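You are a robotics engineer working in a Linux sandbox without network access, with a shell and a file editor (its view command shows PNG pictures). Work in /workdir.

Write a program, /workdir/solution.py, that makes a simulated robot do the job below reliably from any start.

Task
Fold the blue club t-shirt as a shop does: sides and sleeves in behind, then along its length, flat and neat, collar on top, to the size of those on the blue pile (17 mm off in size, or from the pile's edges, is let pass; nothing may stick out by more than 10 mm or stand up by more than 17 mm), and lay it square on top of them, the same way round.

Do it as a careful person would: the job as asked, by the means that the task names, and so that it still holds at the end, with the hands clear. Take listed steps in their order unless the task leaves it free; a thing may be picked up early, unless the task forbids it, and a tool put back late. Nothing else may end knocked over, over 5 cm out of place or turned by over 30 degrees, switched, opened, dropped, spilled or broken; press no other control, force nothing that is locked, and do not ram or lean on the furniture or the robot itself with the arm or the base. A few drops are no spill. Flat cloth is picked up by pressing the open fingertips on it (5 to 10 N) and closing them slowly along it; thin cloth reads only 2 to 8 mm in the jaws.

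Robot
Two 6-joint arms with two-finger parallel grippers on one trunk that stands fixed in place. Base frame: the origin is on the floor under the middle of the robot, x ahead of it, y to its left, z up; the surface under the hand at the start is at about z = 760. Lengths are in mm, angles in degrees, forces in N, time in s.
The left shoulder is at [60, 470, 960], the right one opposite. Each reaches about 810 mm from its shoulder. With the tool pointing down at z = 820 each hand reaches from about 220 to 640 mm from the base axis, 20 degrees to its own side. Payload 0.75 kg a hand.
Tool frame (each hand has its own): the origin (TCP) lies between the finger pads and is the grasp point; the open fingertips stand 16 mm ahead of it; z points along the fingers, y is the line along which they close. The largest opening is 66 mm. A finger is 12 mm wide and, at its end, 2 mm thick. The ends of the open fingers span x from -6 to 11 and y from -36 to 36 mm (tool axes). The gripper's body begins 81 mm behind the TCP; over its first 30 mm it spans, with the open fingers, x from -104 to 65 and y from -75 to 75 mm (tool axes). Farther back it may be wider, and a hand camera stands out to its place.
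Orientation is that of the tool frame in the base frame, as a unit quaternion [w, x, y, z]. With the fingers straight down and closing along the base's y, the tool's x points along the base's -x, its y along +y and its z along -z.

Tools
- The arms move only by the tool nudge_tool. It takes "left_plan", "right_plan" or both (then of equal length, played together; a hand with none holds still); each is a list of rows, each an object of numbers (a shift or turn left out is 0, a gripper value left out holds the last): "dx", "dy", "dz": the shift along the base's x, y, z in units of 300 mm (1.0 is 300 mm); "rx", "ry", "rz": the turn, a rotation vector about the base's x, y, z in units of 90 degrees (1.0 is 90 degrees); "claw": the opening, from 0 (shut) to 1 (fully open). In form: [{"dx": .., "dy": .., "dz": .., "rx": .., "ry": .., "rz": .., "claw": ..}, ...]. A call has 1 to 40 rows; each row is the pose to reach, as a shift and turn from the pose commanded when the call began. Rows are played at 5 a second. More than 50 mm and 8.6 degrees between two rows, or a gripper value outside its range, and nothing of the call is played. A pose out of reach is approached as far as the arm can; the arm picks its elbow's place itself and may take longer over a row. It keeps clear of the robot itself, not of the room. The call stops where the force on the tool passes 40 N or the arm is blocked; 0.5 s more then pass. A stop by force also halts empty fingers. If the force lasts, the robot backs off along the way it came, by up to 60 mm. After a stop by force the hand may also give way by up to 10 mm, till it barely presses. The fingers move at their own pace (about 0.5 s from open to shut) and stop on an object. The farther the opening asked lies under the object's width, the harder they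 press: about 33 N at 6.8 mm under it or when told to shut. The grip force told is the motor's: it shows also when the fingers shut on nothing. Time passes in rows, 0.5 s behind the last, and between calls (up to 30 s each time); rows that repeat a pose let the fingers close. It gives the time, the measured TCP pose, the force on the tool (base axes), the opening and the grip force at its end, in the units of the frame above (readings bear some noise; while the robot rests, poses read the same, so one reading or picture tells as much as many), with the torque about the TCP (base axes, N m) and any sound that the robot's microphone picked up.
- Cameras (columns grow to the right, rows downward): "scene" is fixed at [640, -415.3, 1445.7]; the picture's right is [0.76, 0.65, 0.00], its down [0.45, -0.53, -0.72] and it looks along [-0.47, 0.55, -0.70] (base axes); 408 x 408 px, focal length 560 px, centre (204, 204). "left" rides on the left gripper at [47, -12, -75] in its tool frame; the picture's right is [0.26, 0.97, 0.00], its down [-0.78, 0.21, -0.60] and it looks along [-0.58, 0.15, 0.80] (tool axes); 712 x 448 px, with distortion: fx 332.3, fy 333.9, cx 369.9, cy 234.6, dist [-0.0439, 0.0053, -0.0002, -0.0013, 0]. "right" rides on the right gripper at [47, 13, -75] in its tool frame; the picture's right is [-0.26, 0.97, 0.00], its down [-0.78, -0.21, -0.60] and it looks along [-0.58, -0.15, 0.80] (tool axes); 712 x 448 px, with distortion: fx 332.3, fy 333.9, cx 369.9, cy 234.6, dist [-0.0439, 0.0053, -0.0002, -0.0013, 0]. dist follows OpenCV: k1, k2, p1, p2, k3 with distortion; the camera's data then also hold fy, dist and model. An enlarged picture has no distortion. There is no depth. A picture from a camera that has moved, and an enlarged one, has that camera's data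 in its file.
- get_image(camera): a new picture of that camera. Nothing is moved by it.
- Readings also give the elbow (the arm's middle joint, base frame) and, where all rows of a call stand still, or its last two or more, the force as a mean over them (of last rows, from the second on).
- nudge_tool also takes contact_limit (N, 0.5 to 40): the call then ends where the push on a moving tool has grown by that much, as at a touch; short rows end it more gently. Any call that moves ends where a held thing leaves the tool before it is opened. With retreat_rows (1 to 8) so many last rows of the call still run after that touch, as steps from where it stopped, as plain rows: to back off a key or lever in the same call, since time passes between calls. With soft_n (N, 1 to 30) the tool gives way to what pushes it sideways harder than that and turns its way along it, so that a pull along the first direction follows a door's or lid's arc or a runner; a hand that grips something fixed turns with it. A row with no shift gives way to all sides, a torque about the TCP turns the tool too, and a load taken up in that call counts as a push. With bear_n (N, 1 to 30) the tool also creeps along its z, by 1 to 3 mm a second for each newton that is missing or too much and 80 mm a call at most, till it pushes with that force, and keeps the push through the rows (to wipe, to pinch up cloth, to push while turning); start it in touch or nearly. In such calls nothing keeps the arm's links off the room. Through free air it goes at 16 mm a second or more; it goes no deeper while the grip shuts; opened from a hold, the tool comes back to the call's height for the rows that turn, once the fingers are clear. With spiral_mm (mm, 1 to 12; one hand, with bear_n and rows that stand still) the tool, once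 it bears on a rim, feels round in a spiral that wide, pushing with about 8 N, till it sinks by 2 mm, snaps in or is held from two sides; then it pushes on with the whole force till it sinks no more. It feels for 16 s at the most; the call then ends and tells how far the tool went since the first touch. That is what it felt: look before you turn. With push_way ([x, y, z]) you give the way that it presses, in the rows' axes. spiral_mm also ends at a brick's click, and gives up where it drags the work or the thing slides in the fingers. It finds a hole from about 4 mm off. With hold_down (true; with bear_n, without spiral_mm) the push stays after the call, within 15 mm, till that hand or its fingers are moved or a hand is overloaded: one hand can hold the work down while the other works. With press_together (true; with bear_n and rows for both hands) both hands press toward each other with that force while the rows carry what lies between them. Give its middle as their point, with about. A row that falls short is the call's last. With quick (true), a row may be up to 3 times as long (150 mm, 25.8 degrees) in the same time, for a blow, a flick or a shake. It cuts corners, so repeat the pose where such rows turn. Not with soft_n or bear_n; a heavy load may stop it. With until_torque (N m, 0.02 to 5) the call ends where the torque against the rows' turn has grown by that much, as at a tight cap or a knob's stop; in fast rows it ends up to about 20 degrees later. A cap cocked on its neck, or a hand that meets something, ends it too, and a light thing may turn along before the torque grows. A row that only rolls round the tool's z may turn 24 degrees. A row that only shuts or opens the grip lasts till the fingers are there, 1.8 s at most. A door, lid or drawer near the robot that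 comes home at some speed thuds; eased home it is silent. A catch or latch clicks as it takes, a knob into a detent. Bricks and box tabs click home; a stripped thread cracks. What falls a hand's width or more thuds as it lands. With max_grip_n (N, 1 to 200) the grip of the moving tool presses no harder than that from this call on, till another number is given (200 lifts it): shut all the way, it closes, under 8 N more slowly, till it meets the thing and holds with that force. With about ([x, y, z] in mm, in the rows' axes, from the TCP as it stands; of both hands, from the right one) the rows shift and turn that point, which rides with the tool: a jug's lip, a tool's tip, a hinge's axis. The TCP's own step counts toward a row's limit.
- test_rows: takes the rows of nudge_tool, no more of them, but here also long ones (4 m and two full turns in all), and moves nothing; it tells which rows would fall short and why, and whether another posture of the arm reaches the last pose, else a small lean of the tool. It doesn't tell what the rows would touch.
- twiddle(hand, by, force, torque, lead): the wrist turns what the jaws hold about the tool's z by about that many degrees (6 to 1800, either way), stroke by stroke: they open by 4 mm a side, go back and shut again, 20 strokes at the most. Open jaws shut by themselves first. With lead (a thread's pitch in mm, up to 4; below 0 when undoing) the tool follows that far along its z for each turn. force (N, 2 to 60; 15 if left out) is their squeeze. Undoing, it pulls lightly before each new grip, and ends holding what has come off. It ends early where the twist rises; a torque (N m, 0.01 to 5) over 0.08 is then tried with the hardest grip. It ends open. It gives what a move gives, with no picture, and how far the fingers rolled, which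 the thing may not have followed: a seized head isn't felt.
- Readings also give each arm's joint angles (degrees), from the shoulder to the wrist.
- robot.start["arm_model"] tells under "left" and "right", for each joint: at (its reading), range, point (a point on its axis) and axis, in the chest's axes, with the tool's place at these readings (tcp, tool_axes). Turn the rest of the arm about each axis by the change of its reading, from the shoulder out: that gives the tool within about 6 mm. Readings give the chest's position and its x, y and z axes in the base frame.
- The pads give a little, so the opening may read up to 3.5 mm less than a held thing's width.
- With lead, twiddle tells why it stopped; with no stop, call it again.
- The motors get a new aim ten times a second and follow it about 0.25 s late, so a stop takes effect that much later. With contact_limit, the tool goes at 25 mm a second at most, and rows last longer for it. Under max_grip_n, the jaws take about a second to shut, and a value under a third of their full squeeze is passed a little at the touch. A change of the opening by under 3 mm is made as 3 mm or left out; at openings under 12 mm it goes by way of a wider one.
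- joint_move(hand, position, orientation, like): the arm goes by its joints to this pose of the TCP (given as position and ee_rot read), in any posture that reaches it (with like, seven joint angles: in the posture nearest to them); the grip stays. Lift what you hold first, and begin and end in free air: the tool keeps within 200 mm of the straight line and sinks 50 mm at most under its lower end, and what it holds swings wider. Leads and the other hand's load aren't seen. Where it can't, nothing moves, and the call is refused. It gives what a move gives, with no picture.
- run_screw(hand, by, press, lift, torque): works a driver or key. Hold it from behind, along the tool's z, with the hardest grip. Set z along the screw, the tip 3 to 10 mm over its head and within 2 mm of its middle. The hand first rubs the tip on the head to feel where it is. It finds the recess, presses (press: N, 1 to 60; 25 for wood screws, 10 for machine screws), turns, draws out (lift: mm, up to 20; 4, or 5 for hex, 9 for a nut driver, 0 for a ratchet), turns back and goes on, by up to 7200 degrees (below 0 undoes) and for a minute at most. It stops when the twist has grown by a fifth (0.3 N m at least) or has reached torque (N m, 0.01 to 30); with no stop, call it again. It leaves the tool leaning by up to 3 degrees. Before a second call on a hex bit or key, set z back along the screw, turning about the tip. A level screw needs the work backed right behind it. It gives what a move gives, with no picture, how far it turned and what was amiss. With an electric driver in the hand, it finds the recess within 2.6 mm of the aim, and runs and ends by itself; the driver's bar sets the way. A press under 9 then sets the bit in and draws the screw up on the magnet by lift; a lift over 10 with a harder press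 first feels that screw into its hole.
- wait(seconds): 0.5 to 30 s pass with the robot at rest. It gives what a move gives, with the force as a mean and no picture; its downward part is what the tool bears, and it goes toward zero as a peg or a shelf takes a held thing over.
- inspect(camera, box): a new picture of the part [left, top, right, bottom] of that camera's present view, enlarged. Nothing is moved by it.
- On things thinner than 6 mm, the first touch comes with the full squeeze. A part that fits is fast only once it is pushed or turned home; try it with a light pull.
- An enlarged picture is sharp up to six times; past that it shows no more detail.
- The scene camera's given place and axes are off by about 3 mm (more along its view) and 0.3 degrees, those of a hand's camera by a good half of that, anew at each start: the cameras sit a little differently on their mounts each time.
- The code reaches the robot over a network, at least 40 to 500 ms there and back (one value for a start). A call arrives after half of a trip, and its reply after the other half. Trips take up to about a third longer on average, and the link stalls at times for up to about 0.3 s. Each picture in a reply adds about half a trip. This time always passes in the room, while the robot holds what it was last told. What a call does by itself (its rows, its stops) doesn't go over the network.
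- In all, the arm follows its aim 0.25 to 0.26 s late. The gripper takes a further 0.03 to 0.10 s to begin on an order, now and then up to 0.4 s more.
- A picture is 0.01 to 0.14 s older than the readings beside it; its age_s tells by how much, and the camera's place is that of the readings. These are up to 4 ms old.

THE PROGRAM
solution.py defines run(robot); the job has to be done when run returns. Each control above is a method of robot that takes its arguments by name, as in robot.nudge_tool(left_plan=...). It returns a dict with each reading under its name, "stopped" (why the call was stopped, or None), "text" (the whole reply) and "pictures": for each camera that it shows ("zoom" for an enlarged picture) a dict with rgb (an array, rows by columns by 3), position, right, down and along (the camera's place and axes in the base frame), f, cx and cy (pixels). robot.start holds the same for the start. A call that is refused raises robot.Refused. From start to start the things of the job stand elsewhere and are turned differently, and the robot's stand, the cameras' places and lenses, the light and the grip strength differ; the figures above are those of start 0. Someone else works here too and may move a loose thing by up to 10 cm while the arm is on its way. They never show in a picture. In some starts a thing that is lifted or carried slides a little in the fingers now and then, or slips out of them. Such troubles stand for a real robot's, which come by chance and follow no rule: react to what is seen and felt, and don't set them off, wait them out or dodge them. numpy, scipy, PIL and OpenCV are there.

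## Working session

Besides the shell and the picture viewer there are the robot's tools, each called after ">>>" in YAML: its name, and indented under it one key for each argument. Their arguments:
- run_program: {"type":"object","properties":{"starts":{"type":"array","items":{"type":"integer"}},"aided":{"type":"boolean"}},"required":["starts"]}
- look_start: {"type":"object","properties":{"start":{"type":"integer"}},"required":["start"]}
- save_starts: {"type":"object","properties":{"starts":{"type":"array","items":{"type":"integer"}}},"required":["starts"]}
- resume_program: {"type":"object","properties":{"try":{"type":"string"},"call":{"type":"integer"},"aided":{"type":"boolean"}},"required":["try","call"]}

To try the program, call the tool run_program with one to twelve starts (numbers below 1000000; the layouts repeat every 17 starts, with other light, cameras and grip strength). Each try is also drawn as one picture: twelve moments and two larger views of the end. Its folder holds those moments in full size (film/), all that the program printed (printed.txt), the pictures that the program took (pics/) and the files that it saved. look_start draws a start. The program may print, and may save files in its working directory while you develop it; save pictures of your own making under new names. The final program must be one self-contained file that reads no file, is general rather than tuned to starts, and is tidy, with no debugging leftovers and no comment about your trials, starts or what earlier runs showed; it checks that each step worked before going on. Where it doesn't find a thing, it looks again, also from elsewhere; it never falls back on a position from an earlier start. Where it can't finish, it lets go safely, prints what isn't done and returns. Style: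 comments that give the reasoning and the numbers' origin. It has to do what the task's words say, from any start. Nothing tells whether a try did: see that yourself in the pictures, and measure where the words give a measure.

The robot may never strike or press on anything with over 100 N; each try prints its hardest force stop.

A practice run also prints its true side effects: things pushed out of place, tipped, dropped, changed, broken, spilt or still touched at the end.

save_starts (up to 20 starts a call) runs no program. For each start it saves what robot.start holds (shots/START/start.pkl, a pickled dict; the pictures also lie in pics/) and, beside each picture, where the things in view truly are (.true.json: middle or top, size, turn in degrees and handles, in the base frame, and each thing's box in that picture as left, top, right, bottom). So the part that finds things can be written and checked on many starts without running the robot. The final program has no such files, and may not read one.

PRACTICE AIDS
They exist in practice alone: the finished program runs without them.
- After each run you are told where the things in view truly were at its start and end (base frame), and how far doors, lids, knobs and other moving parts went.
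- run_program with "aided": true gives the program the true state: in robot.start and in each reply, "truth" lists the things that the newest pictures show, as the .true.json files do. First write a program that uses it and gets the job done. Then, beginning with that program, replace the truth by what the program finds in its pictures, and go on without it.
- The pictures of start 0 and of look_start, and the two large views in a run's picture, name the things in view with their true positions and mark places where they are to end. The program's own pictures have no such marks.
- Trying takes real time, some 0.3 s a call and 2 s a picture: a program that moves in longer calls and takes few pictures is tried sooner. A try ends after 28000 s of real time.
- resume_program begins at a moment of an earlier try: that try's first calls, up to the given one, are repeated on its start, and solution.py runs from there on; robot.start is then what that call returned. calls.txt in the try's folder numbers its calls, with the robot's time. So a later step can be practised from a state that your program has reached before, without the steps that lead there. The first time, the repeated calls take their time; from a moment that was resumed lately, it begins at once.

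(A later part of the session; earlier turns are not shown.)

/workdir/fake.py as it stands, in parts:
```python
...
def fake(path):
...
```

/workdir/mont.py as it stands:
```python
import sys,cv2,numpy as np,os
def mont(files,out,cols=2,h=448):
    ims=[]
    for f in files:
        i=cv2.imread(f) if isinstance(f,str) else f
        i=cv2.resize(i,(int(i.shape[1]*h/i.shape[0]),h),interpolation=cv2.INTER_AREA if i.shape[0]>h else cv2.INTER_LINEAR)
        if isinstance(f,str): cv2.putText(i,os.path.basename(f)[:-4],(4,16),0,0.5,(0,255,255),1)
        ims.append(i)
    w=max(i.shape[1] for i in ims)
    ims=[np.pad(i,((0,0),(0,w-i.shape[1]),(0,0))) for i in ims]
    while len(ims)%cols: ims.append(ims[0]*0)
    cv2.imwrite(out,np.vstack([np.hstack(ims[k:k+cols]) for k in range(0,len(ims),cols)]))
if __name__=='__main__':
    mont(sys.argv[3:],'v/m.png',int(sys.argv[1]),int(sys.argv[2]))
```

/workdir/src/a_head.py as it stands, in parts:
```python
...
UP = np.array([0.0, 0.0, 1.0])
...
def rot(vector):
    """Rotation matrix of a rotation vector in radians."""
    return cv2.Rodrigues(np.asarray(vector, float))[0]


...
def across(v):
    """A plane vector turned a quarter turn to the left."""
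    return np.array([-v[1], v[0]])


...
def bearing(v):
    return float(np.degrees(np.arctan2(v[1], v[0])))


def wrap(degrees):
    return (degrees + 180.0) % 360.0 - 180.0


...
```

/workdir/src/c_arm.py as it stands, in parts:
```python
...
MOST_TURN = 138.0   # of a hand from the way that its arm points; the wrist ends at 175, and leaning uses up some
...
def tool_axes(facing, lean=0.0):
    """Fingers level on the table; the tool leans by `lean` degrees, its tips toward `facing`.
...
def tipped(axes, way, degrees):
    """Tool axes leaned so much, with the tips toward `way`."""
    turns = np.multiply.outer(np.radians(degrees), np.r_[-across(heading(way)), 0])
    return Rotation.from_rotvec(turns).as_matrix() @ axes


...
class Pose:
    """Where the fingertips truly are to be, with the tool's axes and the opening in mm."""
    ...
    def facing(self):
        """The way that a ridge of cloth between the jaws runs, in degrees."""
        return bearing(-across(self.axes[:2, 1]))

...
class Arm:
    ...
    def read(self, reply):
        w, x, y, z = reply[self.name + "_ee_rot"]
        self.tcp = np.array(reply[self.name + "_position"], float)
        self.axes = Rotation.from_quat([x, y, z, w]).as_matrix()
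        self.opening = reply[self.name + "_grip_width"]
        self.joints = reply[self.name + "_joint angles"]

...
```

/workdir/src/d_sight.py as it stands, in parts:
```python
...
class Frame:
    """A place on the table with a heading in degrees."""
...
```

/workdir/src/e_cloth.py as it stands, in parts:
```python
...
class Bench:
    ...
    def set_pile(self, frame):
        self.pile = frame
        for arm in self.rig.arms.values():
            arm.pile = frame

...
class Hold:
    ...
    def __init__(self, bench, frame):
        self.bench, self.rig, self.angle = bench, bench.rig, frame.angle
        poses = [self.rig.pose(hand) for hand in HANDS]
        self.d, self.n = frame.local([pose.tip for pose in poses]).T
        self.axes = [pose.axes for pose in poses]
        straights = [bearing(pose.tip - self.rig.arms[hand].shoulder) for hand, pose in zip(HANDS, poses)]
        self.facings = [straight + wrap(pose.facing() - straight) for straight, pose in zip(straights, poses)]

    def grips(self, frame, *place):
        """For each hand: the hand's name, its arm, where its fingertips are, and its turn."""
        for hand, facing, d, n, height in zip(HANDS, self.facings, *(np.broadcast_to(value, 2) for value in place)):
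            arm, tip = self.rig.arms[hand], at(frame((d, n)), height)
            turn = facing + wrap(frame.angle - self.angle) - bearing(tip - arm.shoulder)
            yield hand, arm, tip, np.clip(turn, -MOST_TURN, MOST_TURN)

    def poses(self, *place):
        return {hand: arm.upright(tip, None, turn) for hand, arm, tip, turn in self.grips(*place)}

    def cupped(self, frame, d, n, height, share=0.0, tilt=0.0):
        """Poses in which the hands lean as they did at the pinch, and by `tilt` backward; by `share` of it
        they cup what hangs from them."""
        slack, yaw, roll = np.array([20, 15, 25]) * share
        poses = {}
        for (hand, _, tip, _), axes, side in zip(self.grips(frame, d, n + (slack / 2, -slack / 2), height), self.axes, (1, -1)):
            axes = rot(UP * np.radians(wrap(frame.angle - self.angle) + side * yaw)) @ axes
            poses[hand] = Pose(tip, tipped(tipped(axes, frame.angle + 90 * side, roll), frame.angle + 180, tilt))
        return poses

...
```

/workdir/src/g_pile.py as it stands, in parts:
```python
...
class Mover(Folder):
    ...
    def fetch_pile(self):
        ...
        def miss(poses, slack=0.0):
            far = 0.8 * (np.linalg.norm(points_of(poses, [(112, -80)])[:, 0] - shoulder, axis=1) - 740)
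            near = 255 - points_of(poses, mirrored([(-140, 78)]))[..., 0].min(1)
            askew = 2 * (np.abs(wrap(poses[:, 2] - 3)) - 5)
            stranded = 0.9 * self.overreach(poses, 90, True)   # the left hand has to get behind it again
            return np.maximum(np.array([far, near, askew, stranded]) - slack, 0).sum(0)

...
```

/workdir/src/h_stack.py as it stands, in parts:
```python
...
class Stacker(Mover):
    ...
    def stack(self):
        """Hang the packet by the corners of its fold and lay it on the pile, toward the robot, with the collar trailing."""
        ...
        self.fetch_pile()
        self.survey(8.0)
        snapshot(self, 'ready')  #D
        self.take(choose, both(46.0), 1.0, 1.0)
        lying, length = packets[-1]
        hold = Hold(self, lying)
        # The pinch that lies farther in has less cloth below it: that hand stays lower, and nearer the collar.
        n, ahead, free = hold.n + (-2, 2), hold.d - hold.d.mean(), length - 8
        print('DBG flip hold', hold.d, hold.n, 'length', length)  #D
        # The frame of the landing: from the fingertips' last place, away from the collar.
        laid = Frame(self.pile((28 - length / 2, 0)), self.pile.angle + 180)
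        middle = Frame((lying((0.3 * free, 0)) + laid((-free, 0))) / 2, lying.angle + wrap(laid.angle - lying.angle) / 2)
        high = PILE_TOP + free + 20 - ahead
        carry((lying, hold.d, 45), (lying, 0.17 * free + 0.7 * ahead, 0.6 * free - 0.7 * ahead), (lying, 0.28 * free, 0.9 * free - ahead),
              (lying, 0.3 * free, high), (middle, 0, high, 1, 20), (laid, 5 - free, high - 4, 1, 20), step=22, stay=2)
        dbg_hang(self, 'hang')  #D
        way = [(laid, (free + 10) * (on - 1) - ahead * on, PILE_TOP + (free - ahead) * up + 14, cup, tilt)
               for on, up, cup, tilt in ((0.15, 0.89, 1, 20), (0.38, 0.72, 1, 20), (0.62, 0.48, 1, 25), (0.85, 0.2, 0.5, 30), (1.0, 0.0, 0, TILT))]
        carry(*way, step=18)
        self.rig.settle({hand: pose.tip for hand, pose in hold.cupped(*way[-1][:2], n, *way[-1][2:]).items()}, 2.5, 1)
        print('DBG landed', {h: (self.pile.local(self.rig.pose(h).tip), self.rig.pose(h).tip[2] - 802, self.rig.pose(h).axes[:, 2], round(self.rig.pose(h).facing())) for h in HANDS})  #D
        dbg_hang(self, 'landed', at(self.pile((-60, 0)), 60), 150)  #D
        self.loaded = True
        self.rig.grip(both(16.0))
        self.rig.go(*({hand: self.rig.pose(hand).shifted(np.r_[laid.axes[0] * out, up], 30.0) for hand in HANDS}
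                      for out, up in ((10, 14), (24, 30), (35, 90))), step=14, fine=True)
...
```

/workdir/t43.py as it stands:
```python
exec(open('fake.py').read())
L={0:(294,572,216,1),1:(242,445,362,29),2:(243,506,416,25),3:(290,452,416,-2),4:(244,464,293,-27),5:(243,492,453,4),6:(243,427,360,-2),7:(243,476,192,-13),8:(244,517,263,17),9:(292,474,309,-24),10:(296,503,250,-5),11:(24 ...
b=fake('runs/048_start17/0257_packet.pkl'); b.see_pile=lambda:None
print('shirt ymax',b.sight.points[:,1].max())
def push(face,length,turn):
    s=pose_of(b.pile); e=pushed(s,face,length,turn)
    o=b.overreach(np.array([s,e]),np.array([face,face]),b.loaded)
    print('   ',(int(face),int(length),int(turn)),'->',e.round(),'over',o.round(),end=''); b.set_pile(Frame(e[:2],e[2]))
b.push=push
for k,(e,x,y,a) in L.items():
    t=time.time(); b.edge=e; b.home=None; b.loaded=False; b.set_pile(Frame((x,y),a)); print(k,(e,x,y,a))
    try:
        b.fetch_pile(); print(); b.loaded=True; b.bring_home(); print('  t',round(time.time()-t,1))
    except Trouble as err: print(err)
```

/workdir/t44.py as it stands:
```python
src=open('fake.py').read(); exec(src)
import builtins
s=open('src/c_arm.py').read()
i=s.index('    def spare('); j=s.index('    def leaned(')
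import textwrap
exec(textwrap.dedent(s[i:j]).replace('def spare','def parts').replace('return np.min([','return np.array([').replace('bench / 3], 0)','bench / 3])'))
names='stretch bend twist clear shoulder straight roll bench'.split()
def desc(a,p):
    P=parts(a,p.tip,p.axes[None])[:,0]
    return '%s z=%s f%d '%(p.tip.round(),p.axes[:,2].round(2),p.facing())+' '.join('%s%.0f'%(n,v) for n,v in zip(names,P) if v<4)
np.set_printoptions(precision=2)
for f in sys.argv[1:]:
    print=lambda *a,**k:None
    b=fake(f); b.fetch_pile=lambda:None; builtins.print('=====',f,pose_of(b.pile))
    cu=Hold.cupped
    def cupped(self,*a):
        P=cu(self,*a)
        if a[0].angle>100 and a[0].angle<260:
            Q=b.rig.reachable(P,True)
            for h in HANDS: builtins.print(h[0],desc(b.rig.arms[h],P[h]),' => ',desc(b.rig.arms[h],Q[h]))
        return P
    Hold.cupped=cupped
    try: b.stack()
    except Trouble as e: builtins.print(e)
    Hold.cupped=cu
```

```bash
cd /workdir && python3 mont.py 2 450 runs/047_start1/*_exam.png runs/048_start17/0371_exam.png runs/048_start19/0444_exam.png runs/048_start21/0588_exam.png runs/048_start22/0576_exam.png runs/048_start23/0342_exam.png runs/048_start26/0670_exam.png runs/048_start30/0580_exam.png; grep -h 'DBG landed' runs/04[78]_start*/log.txt | sed 's/np.float64//g; s/array//g' | cut -c1-200
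```

```text
DBG landed {'left': (([-88.1,  79.1]), (14.863713356529956), ([-0. , -0.5, -0.9]), -92), 'right': (([-85.7, -80.5]), (13.74963744339334), ([ 0.2,  0.1, -1. ]), -93)}
DBG landed {'left': (([-69.9,  68.5]), (15.734118744129319), ([ 0. , -0.5, -0.9]), -85), 'right': (([-77.4, -80.5]), (13.30440569374764), ([ 0.2,  0.2, -1. ]), -87)}
DBG landed {'left': (([-77. ,  69.8]), (14.51570549056953), ([ 0. , -0.4, -0.9]), -84), 'right': (([-78. , -75.2]), (13.787923769489907), ([ 0.1,  0.1, -1. ]), -86)}
DBG landed {'left': (([-73.5,  74.6]), (15.559864001407504), ([-0. , -0.3, -1. ]), -91), 'right': (([-80.6, -73.3]), (16.537653810436495), ([ 0. ,  0.2, -1. ]), -92)}
DBG landed {'left': (([-81.8,  68.2]), (13.527904180636142), ([-0.1, -0.4, -0.9]), -101), 'right': (([-86.8, -58.3]), (9.616765310299002), ([ 0.1,  0.2, -1. ]), -97)}
DBG landed {'left': (([-76.3,  69.5]), (16.367482007444323), ([-0. , -0.5, -0.9]), -91), 'right': (([-76.9, -79. ]), (14.857205177365927), ([ 0.2,  0.2, -1. ]), -93)}
DBG landed {'left': (([-79.2,  74.7]), (14.502907191308964), ([-0. , -0.4, -0.9]), -92), 'right': (([-77.5, -84.1]), (16.35389995909304), ([ 0.1, -0. , -1. ]), -94)}
DBG landed {'left': (([-81.6,  74. ]), (13.737033431075247), ([-0.2, -0.7, -0.7]), -110), 'right': (([-70.4, -81.6]), (14.483611480663171), ([ 0.4,  0.1, -0.9]), -89)}
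```

View /workdir/v/m.png

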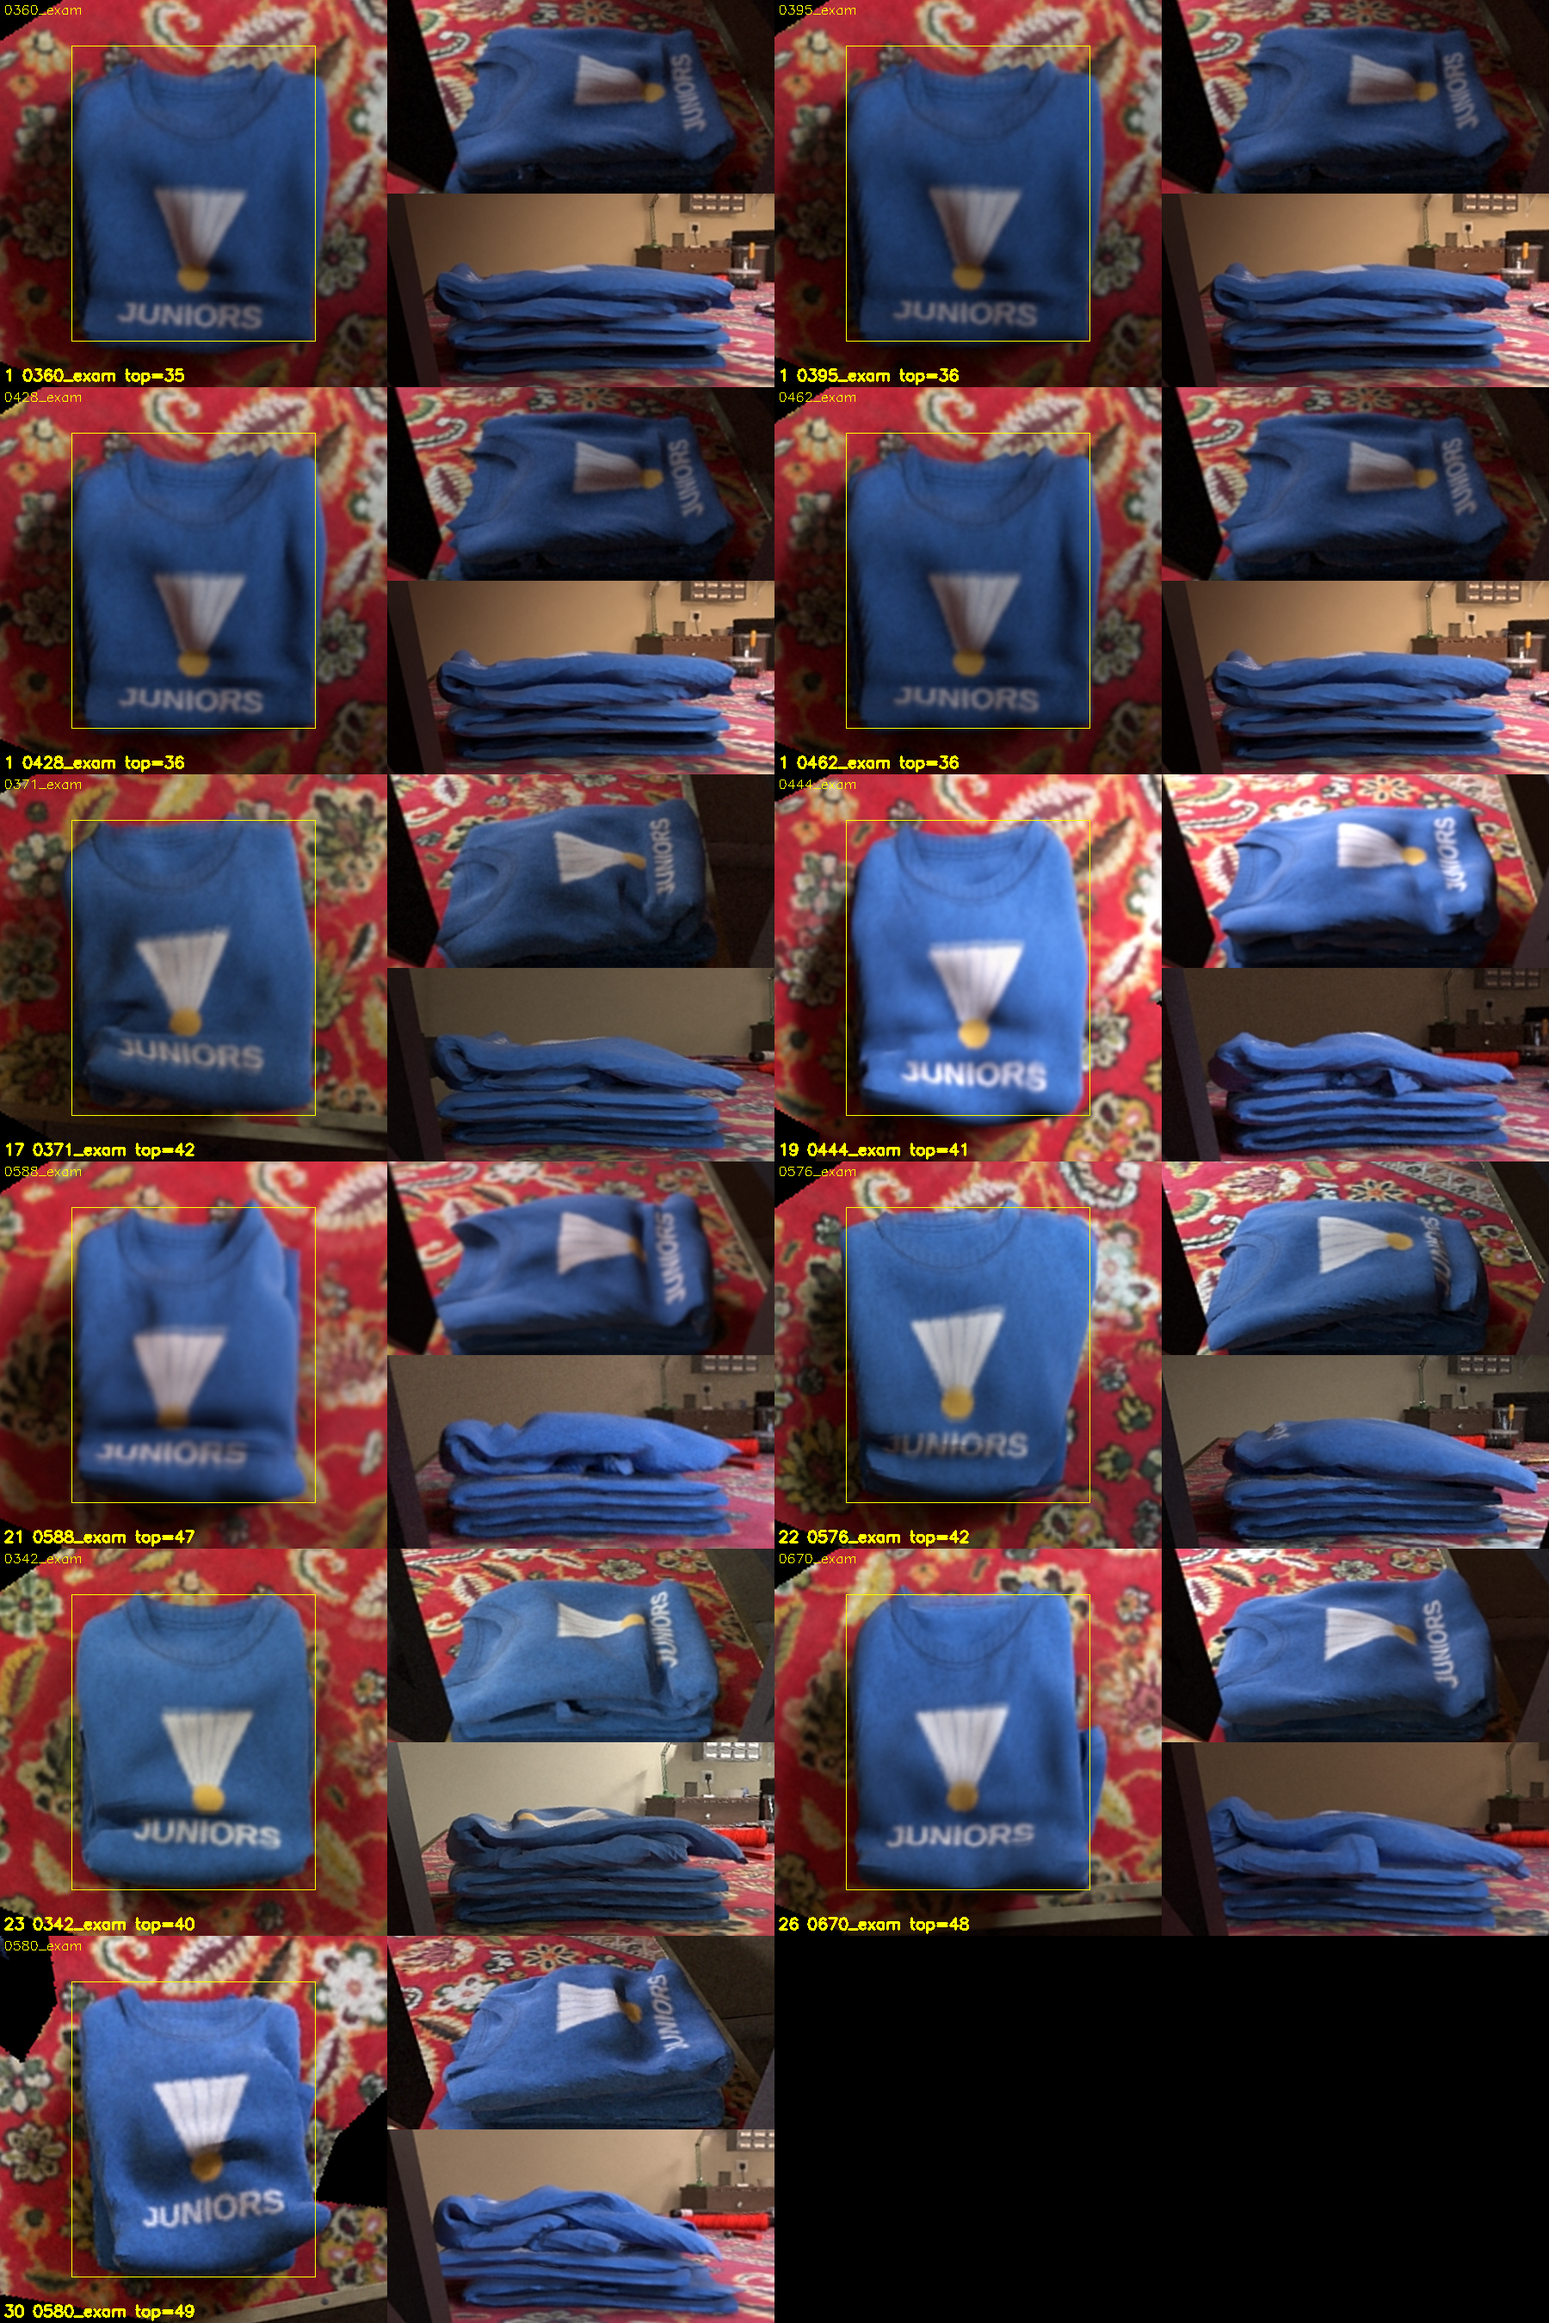

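```bash
cd /workdir && cat > t45.py <<'E'
exec(open('fake.py').read())
import builtins,io
from multiprocessing import Pool
def one(a):
    global print,TILT
    f,TILT,pile=a; L=[]
    print=lambda *a,**k:L.append(' '.join(map(str,a)))
    b=fake(f); b.fetch_pile=lambda:None; b.packet_=b.packet; b.packet=lambda slack=0:b.packet_(30)
    if pile: b.set_pile(Frame(pile[:2],pile[2]))
    try: b.stack()
    except Trouble as e: return str(e)
    k=[i for i,l in enumerate(L) if 'flip hold' in l][0]
    return ' | '.join(re.sub(r"[{}']|left|right|:",'',l[l.index('spare'):]) for l in L[k:] if 'spare' in l and 'n=1 ' not in l)+' landed '+' '.join(re.findall(r'array\((\[[^\]]*\])\)',[l for l in L if 'landed' in l][0]))
J=[(f,t,p) for f,p in (('runs/048_start17/0304_ready.pkl',(432,174,-1)),('runs/048_start19/0387_ready.pkl',(408,190,-1)),('runs/048_start19/0387_ready.pkl',(400,160,14)),('runs/048_start21/0535_ready.pkl',(476,192,-13)),('runs/048_start30/0519_ready.pkl',(468,165,-3)),('runs/048_start30/0519_ready.pkl',(471,157,-14))) for t in (0,20)]
for j,r in zip(J,Pool(2).map(one,J)): builtins.print(j[0][14:17],j[1:],r)
E
sed -i 's/(0.62, 0.48, 1, 25), (0.85, 0.2, 0.5, 30), (1.0, 0.0, 0, TILT)/(0.62, 0.48, 1, 20), (0.85, 0.2, 0.5, 10 + TILT \/ 2), (1.0, 0.0, 0, TILT)/' src/h_stack.py; time python3 t45.py
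```

```text
17/ (0, (432, 174, -1)) spare  0.3,  0.1 gap 22 l f-76 l57 r f-115 l63 | spare  6.6,  0.1 gap 55 l f-91 l27 r f-91 l13 | spare  16.6,  0.6 gap 55 l f-91 l27 r f-91 l14 landed [-79.2,  74.1] [ 0. , -0.5, -0.9] [-82.9, -73.8] [ 0.1,  0.2, -1. ]
17/ (20, (432, 174, -1)) spare  0.3,  0.1 gap 22 l f-76 l57 r f-115 l63 | spare  0.1,  0.1 gap 28 l f-92 l26 r f-94 l23 | spare  0.8,  -9.0 gap 27 l f-92 l26 r f-94 l24 landed [-79.2,  74.1] [ 0.2, -0.4, -0.9] [-82.9, -73.8] [ 0.4,  0.1, -0.9]
19/ (0, (408, 190, -1)) spare  0.1,  0.0 gap 20 l f-76 l50 r f-111 l64 | spare  10.0,  0.1 gap 41 l f-91 l19 r f-91 l16 | spare  14.5,  0.7 gap 41 l f-91 l19 r f-91 l17 landed [-87.3,  71.6] [ 0. , -0.3, -0.9] [-81.8, -71.4] [ 0. ,  0.3, -1. ]
19/ (20, (408, 190, -1)) spare  0.1,  0.0 gap 20 l f-76 l50 r f-111 l64 | spare  0.5,  0.1 gap 49 l f-88 l32 r f-90 l21 | spare  1.3,  0.3 gap 49 l f-88 l32 r f-91 l22 landed [-87.3,  71.6] [ 0.2, -0.5, -0.8] [-81.8, -71.3] [ 0.3,  0.2, -0.9]
19/ (0, (400, 160, 14)) spare  0.1,  0.1 gap 20 l f-61 l50 r f-101 l71 | spare  0.8,  0.0 gap 22 l f-76 l19 r f-75 l9 | spare  5.6,  1.3 gap 22 l f-76 l19 r f-75 l9 landed [-87.2,  71.5] [ 0.1, -0.3, -0.9] [-81.8, -71.3] [-0.1,  0.1, -1. ]
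19/ (20, (400, 160, 14)) spare  0.1,  0.1 gap 20 l f-61 l50 r f-101 l71 | spare  0.1,  0.0 gap 12 l f-77 l23 r f-75 l21 | spare  0.6,  11.0 gap 14 l f-77 l24 r f-75 l21 landed [-87.2,  71.6] [ 0.4, -0.2, -0.9] [-81.8, -71.3] [ 0.3,  0.2, -0.9]
21/ (0, (476, 192, -13)) spare  0.2,  0.0 gap 21 l f-88 l46 r f-124 l68 | spare  8.3,  0.1 gap 20 l f-103 l15 r f-103 l26 | spare  28.0,  0.1 gap 58 l f-103 l15 r f-103 l27 landed [-82.3,  77.3] [-0. , -0.3, -1. ] [-82.8, -75.5] [ 0.2,  0.4, -0.9]
21/ (20, (476, 192, -13)) spare  0.2,  0.0 gap 21 l f-88 l46 r f-124 l68 | spare  0.3,  -9.3 gap 48 l f-103 l26 r f-111 l39 | spare  1.0,  0.8 gap 62 l f-103 l26 r f-112 l41 landed [-82.3,  77.3] [ 0.3, -0.3, -0.9] [-82.8, -75.5] [ 0.5,  0.4, -0.8]
30/ (0, (468, 165, -3)) spare  -1.4,  0.0 gap 14 l f-78 l77 r f-125 l66 | spare  0.7,  0.2 gap 92 l f-93 l47 r f-92 l19 | spare  25.3,  0.4 gap 94 l f-93 l47 r f-92 l20 landed [-86.2,  74.8] [-0. , -0.7, -0.7] [-77.8, -74.4] [ 0.3,  0.2, -0.9]
30/ (20, (468, 165, -3)) spare  -1.4,  0.0 gap 14 l f-78 l77 r f-125 l66 | spare  0.7,  -8.8 gap 93 l f-93 l48 r f-107 l40 | spare  3.1,  0.1 gap 96 l f-93 l48 r f-108 l41 landed [-86.2,  74.7] [ 0.2, -0.7, -0.7] [-77.8, -74.4] [ 0.6,  0.2, -0.8]
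30/ (0, (471, 157, -14)) spare  0.0,  -10.1 gap 14 l f-89 l77 r f-133 l66 | spare  6.9,  -11.0 gap 97 l f-104 l47 r f-102 l18 | spare  34.1,  0.2 gap 103 l f-104 l47 r f-102 l21 landed [-86.3,  74.7] [-0.2, -0.7, -0.7] [-77.8, -74.5] [ 0.2,  0.2, -0.9]
30/ (20, (471, 157, -14)) spare  0.0,  -10.1 gap 14 l f-89 l77 r f-133 l66 | spare  1.8,  0.5 gap 97 l f-104 l51 r f-115 l33 | spare  2.5,  -10.1 gap 66 l f-104 l51 r f-18 l23 | spare  15.1,  -9.7 gap 107 l f-104 l51 r f-116 l35 landed [-86.2,  74.7] [ 0.1, -0.8, -0.6] [-77.7, -74.4] [ 0.5,  0.1, -0.8]
real	0m20.090s
user	0m36.628s
sys	0m1.540s
```

```bash
cd /workdir && python3 - <<'E'
def sub(path, old, new):
    s=open(path).read(); assert s.count(old)==1,(path,old[:60],s.count(old)); open(path,'w').write(s.replace(old,new))
P='src/c_arm.py'
sub(P,'''        """The way that a ridge of cloth between the jaws runs, in degrees."""
        return bearing(-across(self.axes[:2, 1]))''','''        """The way that the hand faces, in degrees, with its lean taken out."""
        return bearing(-self.axes[:2, 0] - across(self.axes[:2, 1]))''')
P='src/e_cloth.py'
sub(P,'''        for (hand, _, tip, _), axes, side in zip(self.grips(frame, d, n + (slack / 2, -slack / 2), height), self.axes, (1, -1)):
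            axes = rot(UP * np.radians(wrap(frame.angle - self.angle) + side * yaw)) @ axes
''','''        grips = self.grips(frame, d, n + (slack / 2, -slack / 2), height)
        for (hand, arm, tip, _), facing, axes, side in zip(grips, self.facings, self.axes, (1, -1)):
            wrist_end = bearing(tip - arm.shoulder) - MOST_TURN - 12 - facing
            axes = rot(UP * np.radians(max(wrap(frame.angle - self.angle) + side * yaw, wrist_end))) @ axes
''')
P='src/g_pile.py'
sub(P,'askew = 2 * (np.abs(wrap(poses[:, 2] - 3)) - 5)','askew = 2 * (np.abs(wrap(poses[:, 2] - 4)) - 3)')
E
time python3 t45.py
```

```text
17/ (0, (432, 174, -1)) spare  0.3,  0.1 gap 22 l f-84 l57 r f-95 l63 | spare  6.6,  0.0 gap 54 l f-91 l27 r f-86 l13 | spare  16.6,  0.6 gap 54 l f-91 l27 r f-86 l14 landed [-79.2,  74.1] [ 0. , -0.5, -0.9] [-82.8, -73.8] [ 0.1,  0.2, -1. ]
17/ (20, (432, 174, -1)) spare  0.3,  0.1 gap 22 l f-84 l57 r f-95 l63 | spare  0.1,  0.0 gap 31 l f-95 l26 r f-88 l24 | spare  0.8,  0.4 gap 31 l f-95 l26 r f-89 l24 landed [-79.2,  74.1] [ 0.2, -0.4, -0.9] [-82.9, -73.8] [ 0.4,  0.1, -0.9]
19/ (0, (408, 190, -1)) spare  0.1,  0.0 gap 20 l f-82 l50 r f-90 l64 | spare  10.0,  0.0 gap 37 l f-91 l19 r f-83 l16 | spare  14.5,  0.3 gap 37 l f-91 l19 r f-83 l17 landed [-87.3,  71.6] [ 0. , -0.3, -0.9] [-81.8, -71.3] [ 0. ,  0.3, -1. ]
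19/ (20, (408, 190, -1)) spare  0.1,  0.0 gap 20 l f-82 l50 r f-90 l64 | spare  0.5,  0.1 gap 47 l f-92 l32 r f-82 l20 | spare  1.3,  0.1 gap 47 l f-92 l32 r f-82 l21 landed [-87.3,  71.6] [ 0.2, -0.5, -0.8] [-81.8, -71.3] [ 0.3,  0.2, -0.9]
19/ (0, (400, 160, 14)) spare  0.1,  0.1 gap 20 l f-67 l50 r f-79 l71 | spare  0.8,  0.0 gap 22 l f-76 l19 r f-76 l9 | spare  5.6,  1.3 gap 22 l f-76 l19 r f-76 l9 landed [-87.2,  71.5] [ 0.1, -0.3, -0.9] [-81.8, -71.3] [-0.1,  0.1, -1. ]
19/ (20, (400, 160, 14)) spare  0.1,  0.1 gap 20 l f-67 l50 r f-79 l71 | spare  0.1,  0.0 gap 12 l f-80 l23 r f-74 l21 | spare  0.6,  11.0 gap 14 l f-79 l24 r f-74 l21 landed [-87.2,  71.6] [ 0.4, -0.2, -0.9] [-81.8, -71.3] [ 0.3,  0.2, -0.9]
21/ (0, (476, 192, -13)) spare  0.2,  0.0 gap 21 l f-94 l46 r f-95 l69 | spare  8.3,  0.0 gap 54 l f-103 l15 r f-86 l26 | spare  28.0,  0.4 gap 54 l f-103 l15 r f-86 l28 landed [-82.3,  77.3] [-0. , -0.3, -1. ] [-82.8, -75.5] [ 0.1,  0.4, -0.9]
21/ (20, (476, 192, -13)) spare  0.2,  0.0 gap 21 l f-94 l46 r f-95 l69 | spare  0.3,  0.0 gap 47 l f-105 l26 r f-88 l30 | spare  1.0,  0.2 gap 47 l f-105 l26 r f-88 l32 landed [-82.3,  77.3] [ 0.3, -0.3, -0.9] [-82.8, -75.4] [ 0.4,  0.3, -0.9]
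30/ (0, (468, 165, -3)) spare  -1.4,  0.0 gap 14 l f-89 l77 r f-104 l66 | spare  0.7,  0.2 gap 92 l f-93 l47 r f-90 l19 | spare  25.3,  0.4 gap 94 l f-93 l47 r f-90 l20 landed [-86.2,  74.8] [-0. , -0.7, -0.7] [-77.8, -74.4] [ 0.3,  0.2, -0.9]
30/ (20, (468, 165, -3)) spare  -1.4,  0.0 gap 14 l f-89 l77 r f-104 l66 | spare  0.7,  -9.4 gap 92 l f-101 l48 r f-100 l40 | spare  3.1,  0.1 gap 96 l f-101 l48 r f-101 l41 landed [-86.2,  74.7] [ 0.2, -0.7, -0.7] [-77.8, -74.4] [ 0.6,  0.2, -0.8]
30/ (0, (471, 157, -14)) spare  -1.6,  -10.5 gap 14 l f-100 l77 r f-109 l67 | spare  6.9,  -8.9 gap 95 l f-104 l47 r f-91 l19 | spare  34.1,  0.2 gap 98 l f-104 l47 r f-91 l22 landed [-86.3,  74.7] [-0.2, -0.7, -0.7] [-77.7, -74.4] [ 0.3,  0.2, -0.9]
30/ (20, (471, 157, -14)) spare  -1.6,  -10.5 gap 14 l f-100 l77 r f-109 l67 | spare  1.8,  -9.8 gap 95 l f-113 l51 r f-102 l38 | spare  2.5,  0.1 gap 111 l f-113 l51 r f-103 l41 landed [-86.2,  74.7] [ 0.1, -0.8, -0.6] [-77.7, -74.3] [ 0.6,  0.1, -0.8]
real	0m18.269s
user	0m34.262s
sys	0m1.015s
```

```bash
cd /workdir && python3 - <<'E'
def sub(path, old, new):
    s=open(path).read(); assert s.count(old)==1,(path,old[:60],s.count(old)); open(path,'w').write(s.replace(old,new))
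P='src/e_cloth.py'
sub(P,'''            wrist_end = bearing(tip - arm.shoulder) - MOST_TURN - 12 - facing
            axes = rot(UP * np.radians(max(wrap(frame.angle - self.angle) + side * yaw, wrist_end))) @ axes
            poses[hand] = Pose(tip, tipped(tipped(axes, frame.angle + 90 * side, roll), frame.angle + 180, tilt))
''','''            turned = wrap(frame.angle - self.angle) + side * yaw
            pose = Pose(tip, tipped(tipped(rot(UP * np.radians(turned)) @ axes, frame.angle + 90 * side, roll), frame.angle + 180, tilt))
            # The right wrist comes near its end over the pile; there it lags behind the shirt's turn.
            lag = max(0.0, bearing(tip - arm.shoulder) - MOST_TURN - 6 - (facing + turned + wrap(pose.facing() - facing - turned)))
            poses[hand] = Pose(tip, pose.axes @ rot(UP * -np.radians(lag)))
''')
P='src/g_pile.py'
sub(P,'askew = 2 * (np.abs(wrap(poses[:, 2] - 4)) - 3)','askew = 2.6 * (np.abs(wrap(poses[:, 2] - 4)) - 3)')
E
sed -i 's/for t in (0,20)/for t in (20,)/' t45.py; time python3 t45.py; python3 t43.py | grep -v '^[0-9]' | cut -c1-110 | awk 'NR%2==0'
```

```text
17/ (20, (432, 174, -1)) spare  0.3,  0.1 gap 22 l f-84 l57 r f-94 l63 | spare  0.1,  0.1 gap 27 l f-95 l26 r f-82 l23 | spare  0.8,  0.4 gap 27 l f-95 l26 r f-82 l24 landed [-79.2,  74.1] [ 0.2, -0.4, -0.9] [-82.8, -73.8] [ 0.4,  0.1, -0.9]
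19/ (20, (408, 190, -1)) spare  0.1,  0.0 gap 20 l f-82 l50 r f-91 l64 | spare  0.5,  0.0 gap 44 l f-92 l32 r f-78 l21 | spare  1.3,  0.3 gap 44 l f-92 l32 r f-78 l22 landed [-87.3,  71.6] [ 0.2, -0.5, -0.8] [-81.8, -71.3] [ 0.3,  0.2, -0.9]
19/ (20, (400, 160, 14)) spare  0.1,  0.1 gap 20 l f-67 l50 r f-79 l71 | spare  0.1,  0.0 gap 12 l f-80 l23 r f-74 l21 | spare  0.6,  11.0 gap 14 l f-79 l24 r f-74 l21 landed [-87.2,  71.6] [ 0.4, -0.2, -0.9] [-81.8, -71.3] [ 0.3,  0.2, -0.9]
21/ (20, (476, 192, -13)) spare  0.2,  0.0 gap 21 l f-94 l46 r f-96 l68 | spare  0.3,  0.2 gap 44 l f-105 l26 r f-83 l31 | spare  1.0,  0.0 gap 44 l f-105 l26 r f-83 l33 landed [-82.3,  77.3] [ 0.3, -0.3, -0.9] [-82.9, -75.5] [ 0.4,  0.3, -0.9]
30/ (20, (468, 165, -3)) spare  -2.0,  0.0 gap 14 l f-89 l77 r f-101 l69 | spare  0.7,  -9.6 gap 86 l f-101 l48 r f-94 l43 | spare  3.1,  0.9 gap 105 l f-101 l48 r f-95 l45 landed [-86.2,  74.7] [ 0.2, -0.7, -0.7] [-77.7, -74.4] [ 0.6,  0.2, -0.7]
30/ (20, (471, 157, -14)) spare  -1.6,  0.0 gap 14 l f-100 l77 r f-102 l58 | spare  1.8,  -10.2 gap 98 l f-113 l51 r f-93 l42 | spare  2.5,  0.2 gap 121 l f-113 l51 r f-94 l45 landed [-86.2,  74.7] [ 0.1, -0.8, -0.6] [-77.8, -74.4] [ 0.6,  0.3, -0.7]
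    (180, 140, 0) -> [432. 214.   1.] over [0. 0.]    (270, 50, 0) -> [433. 164.   1.] over [0. 0.]
    (180, 70, -16) -> [379. 337.  12.] over [0. 0.]    (270, 160, -9) -> [400. 179.   3.] over [0. 0.]
    (180, 100, -24) -> [409. 394.   1.] over [0. 0.]    (270, 210, 0) -> [412. 184.   1.] over [0. 0.]
    (270, 250, 0) -> [443. 166.  -2.] over [0. 0.]
    (270, 150, 27) -> [429. 147.   0.] over [0. 0.]
    (180, 90, 0) -> [402. 447.   4.] over [0. 0.]    (270, 290, 0) -> [422. 157.   4.] over [0. 0.]
    (270, 180, 0) -> [421. 180.  -2.] over [0. 0.]
    (180, 80, 14) -> [396. 200.   1.] over [0. 0.]
    (180, 130, 0) -> [393. 225.  17.] over [0. 0.]    (270, 50, -12) -> [402. 176.   5.] over [0. 0.]
    (270, 20, 0) -> [466. 291. -24.] over [0. 0.]    (270, 140, 25) -> [438. 153.   1.] over [0. 0.]
    (180, 60, 0) -> [443. 255.  -5.] over [0. 0.]    (270, 100, 6) -> [440. 155.   1.] over [0. 0.]
    (180, 70, -12) -> [415. 347.   1.] over [0. 0.]    (270, 170, 0) -> [419. 177.   1.] over [0. 0.]
    (180, 70, -16) -> [419. 245.   1.] over [0. 0.]    (270, 70, 0) -> [420. 175.   1.] over [0. 0.]
    (180, 120, -28) -> [476. 335.  -3.] over [0. 0.]    (270, 170, 0) -> [468. 165.  -3.] over [0. 0.]
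    (180, 150, 18) -> [428. 243.   1.] over [0. 0.]    (270, 80, 0) -> [430. 163.   1.] over [0. 0.]
    (270, 80, 4) -> [562. 173.  -0.] over [0. 0.]    (180, 100, 0) -> [462. 173.  -0.] over [10.  0.]
    (270, 90, 10) -> [500. 154. -15.] over [0. 0.]    (180, 70, 16) -> [431. 162.   2.] over [0. 0.]
real	0m13.877s
user	0m23.302s
sys	0m2.521s
```

```bash
cd /workdir && python3 - <<'E'
def sub(path, old, new):
    s=open(path).read(); assert s.count(old)==1,(path,old[:60],s.count(old)); open(path,'w').write(s.replace(old,new))
P='src/e_cloth.py'
sub(P,'''        self.axes = [pose.axes for pose in poses]
''','''        self.axes = poses[0].axes, tool_axes(poses[1].facing())   # the right hand leans only as its reach demands
''')
E
sed -i 's/(400,160,14)/(400,160,16)/; s/(471,157,-14)/(471,157,-9)/' t45.py; python3 t45.py;  python3 t44.py runs/048_start30/0519_ready.pkl | cut -c1-200 | head -20
```

```text
17/ (20, (432, 174, -1)) spare  0.3,  0.2 gap 26 l f-84 l57 r f-93 l63 | spare  0.1,  0.0 gap 26 l f-95 l26 r f-81 l23 | spare  0.8,  0.4 gap 26 l f-95 l26 r f-82 l24 landed [-79.2,  74.1] [ 0.2, -0.4, -0.9] [-82.8, -73.8] [ 0.4,  0.1, -0.9]
19/ (20, (408, 190, -1)) spare  0.1,  0.1 gap 17 l f-82 l50 r f-92 l64 | spare  0.5,  0.0 gap 42 l f-92 l32 r f-79 l24 | spare  1.3,  0.4 gap 42 l f-92 l32 r f-80 l26 landed [-87.3,  71.6] [ 0.2, -0.5, -0.8] [-81.8, -71.3] [ 0.4,  0.1, -0.9]
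19/ (20, (400, 160, 16)) spare  0.1,  0.0 gap 17 l f-65 l50 r f-80 l70 | spare  0.0,  0.0 gap -2 l f-78 l24 r f-74 l19 | spare  0.0,  6.7 gap 0 l f-76 l30 r f-74 l19 landed [-87.3,  71.5] [ 0.4, -0.2, -0.9] [-81.8, -71.3] [ 0.3,  0.1, -0.9]
21/ (20, (476, 192, -13)) spare  0.5,  0.1 gap 16 l f-94 l46 r f-98 l69 | spare  0.3,  0.1 gap 45 l f-105 l26 r f-85 l34 | spare  1.0,  0.3 gap 45 l f-105 l26 r f-86 l36 landed [-82.3,  77.3] [ 0.3, -0.3, -0.9] [-82.8, -75.5] [ 0.5,  0.3, -0.8]
30/ (20, (468, 165, -3)) spare  -2.0,  0.0 gap 26 l f-89 l77 r f-96 l68 | spare  0.7,  0.1 gap 86 l f-101 l48 r f-85 l25 | spare  3.1,  0.2 gap 86 l f-101 l48 r f-85 l26 landed [-86.2,  74.7] [ 0.2, -0.7, -0.7] [-77.7, -74.4] [ 0.4,  0.1, -0.9]
30/ (20, (471, 157, -9)) spare  -2.1,  0.0 gap 26 l f-95 l77 r f-98 l60 | spare  1.4,  0.0 gap 89 l f-108 l50 r f-85 l25 | spare  2.4,  0.2 gap 90 l f-108 l50 r f-85 l27 landed [-86.2,  74.7] [ 0.1, -0.8, -0.6] [-77.7, -74.4] [ 0.4,  0.1, -0.9]
===== runs/048_start30/0519_ready.pkl [497.17 147.11  -8.74]
```

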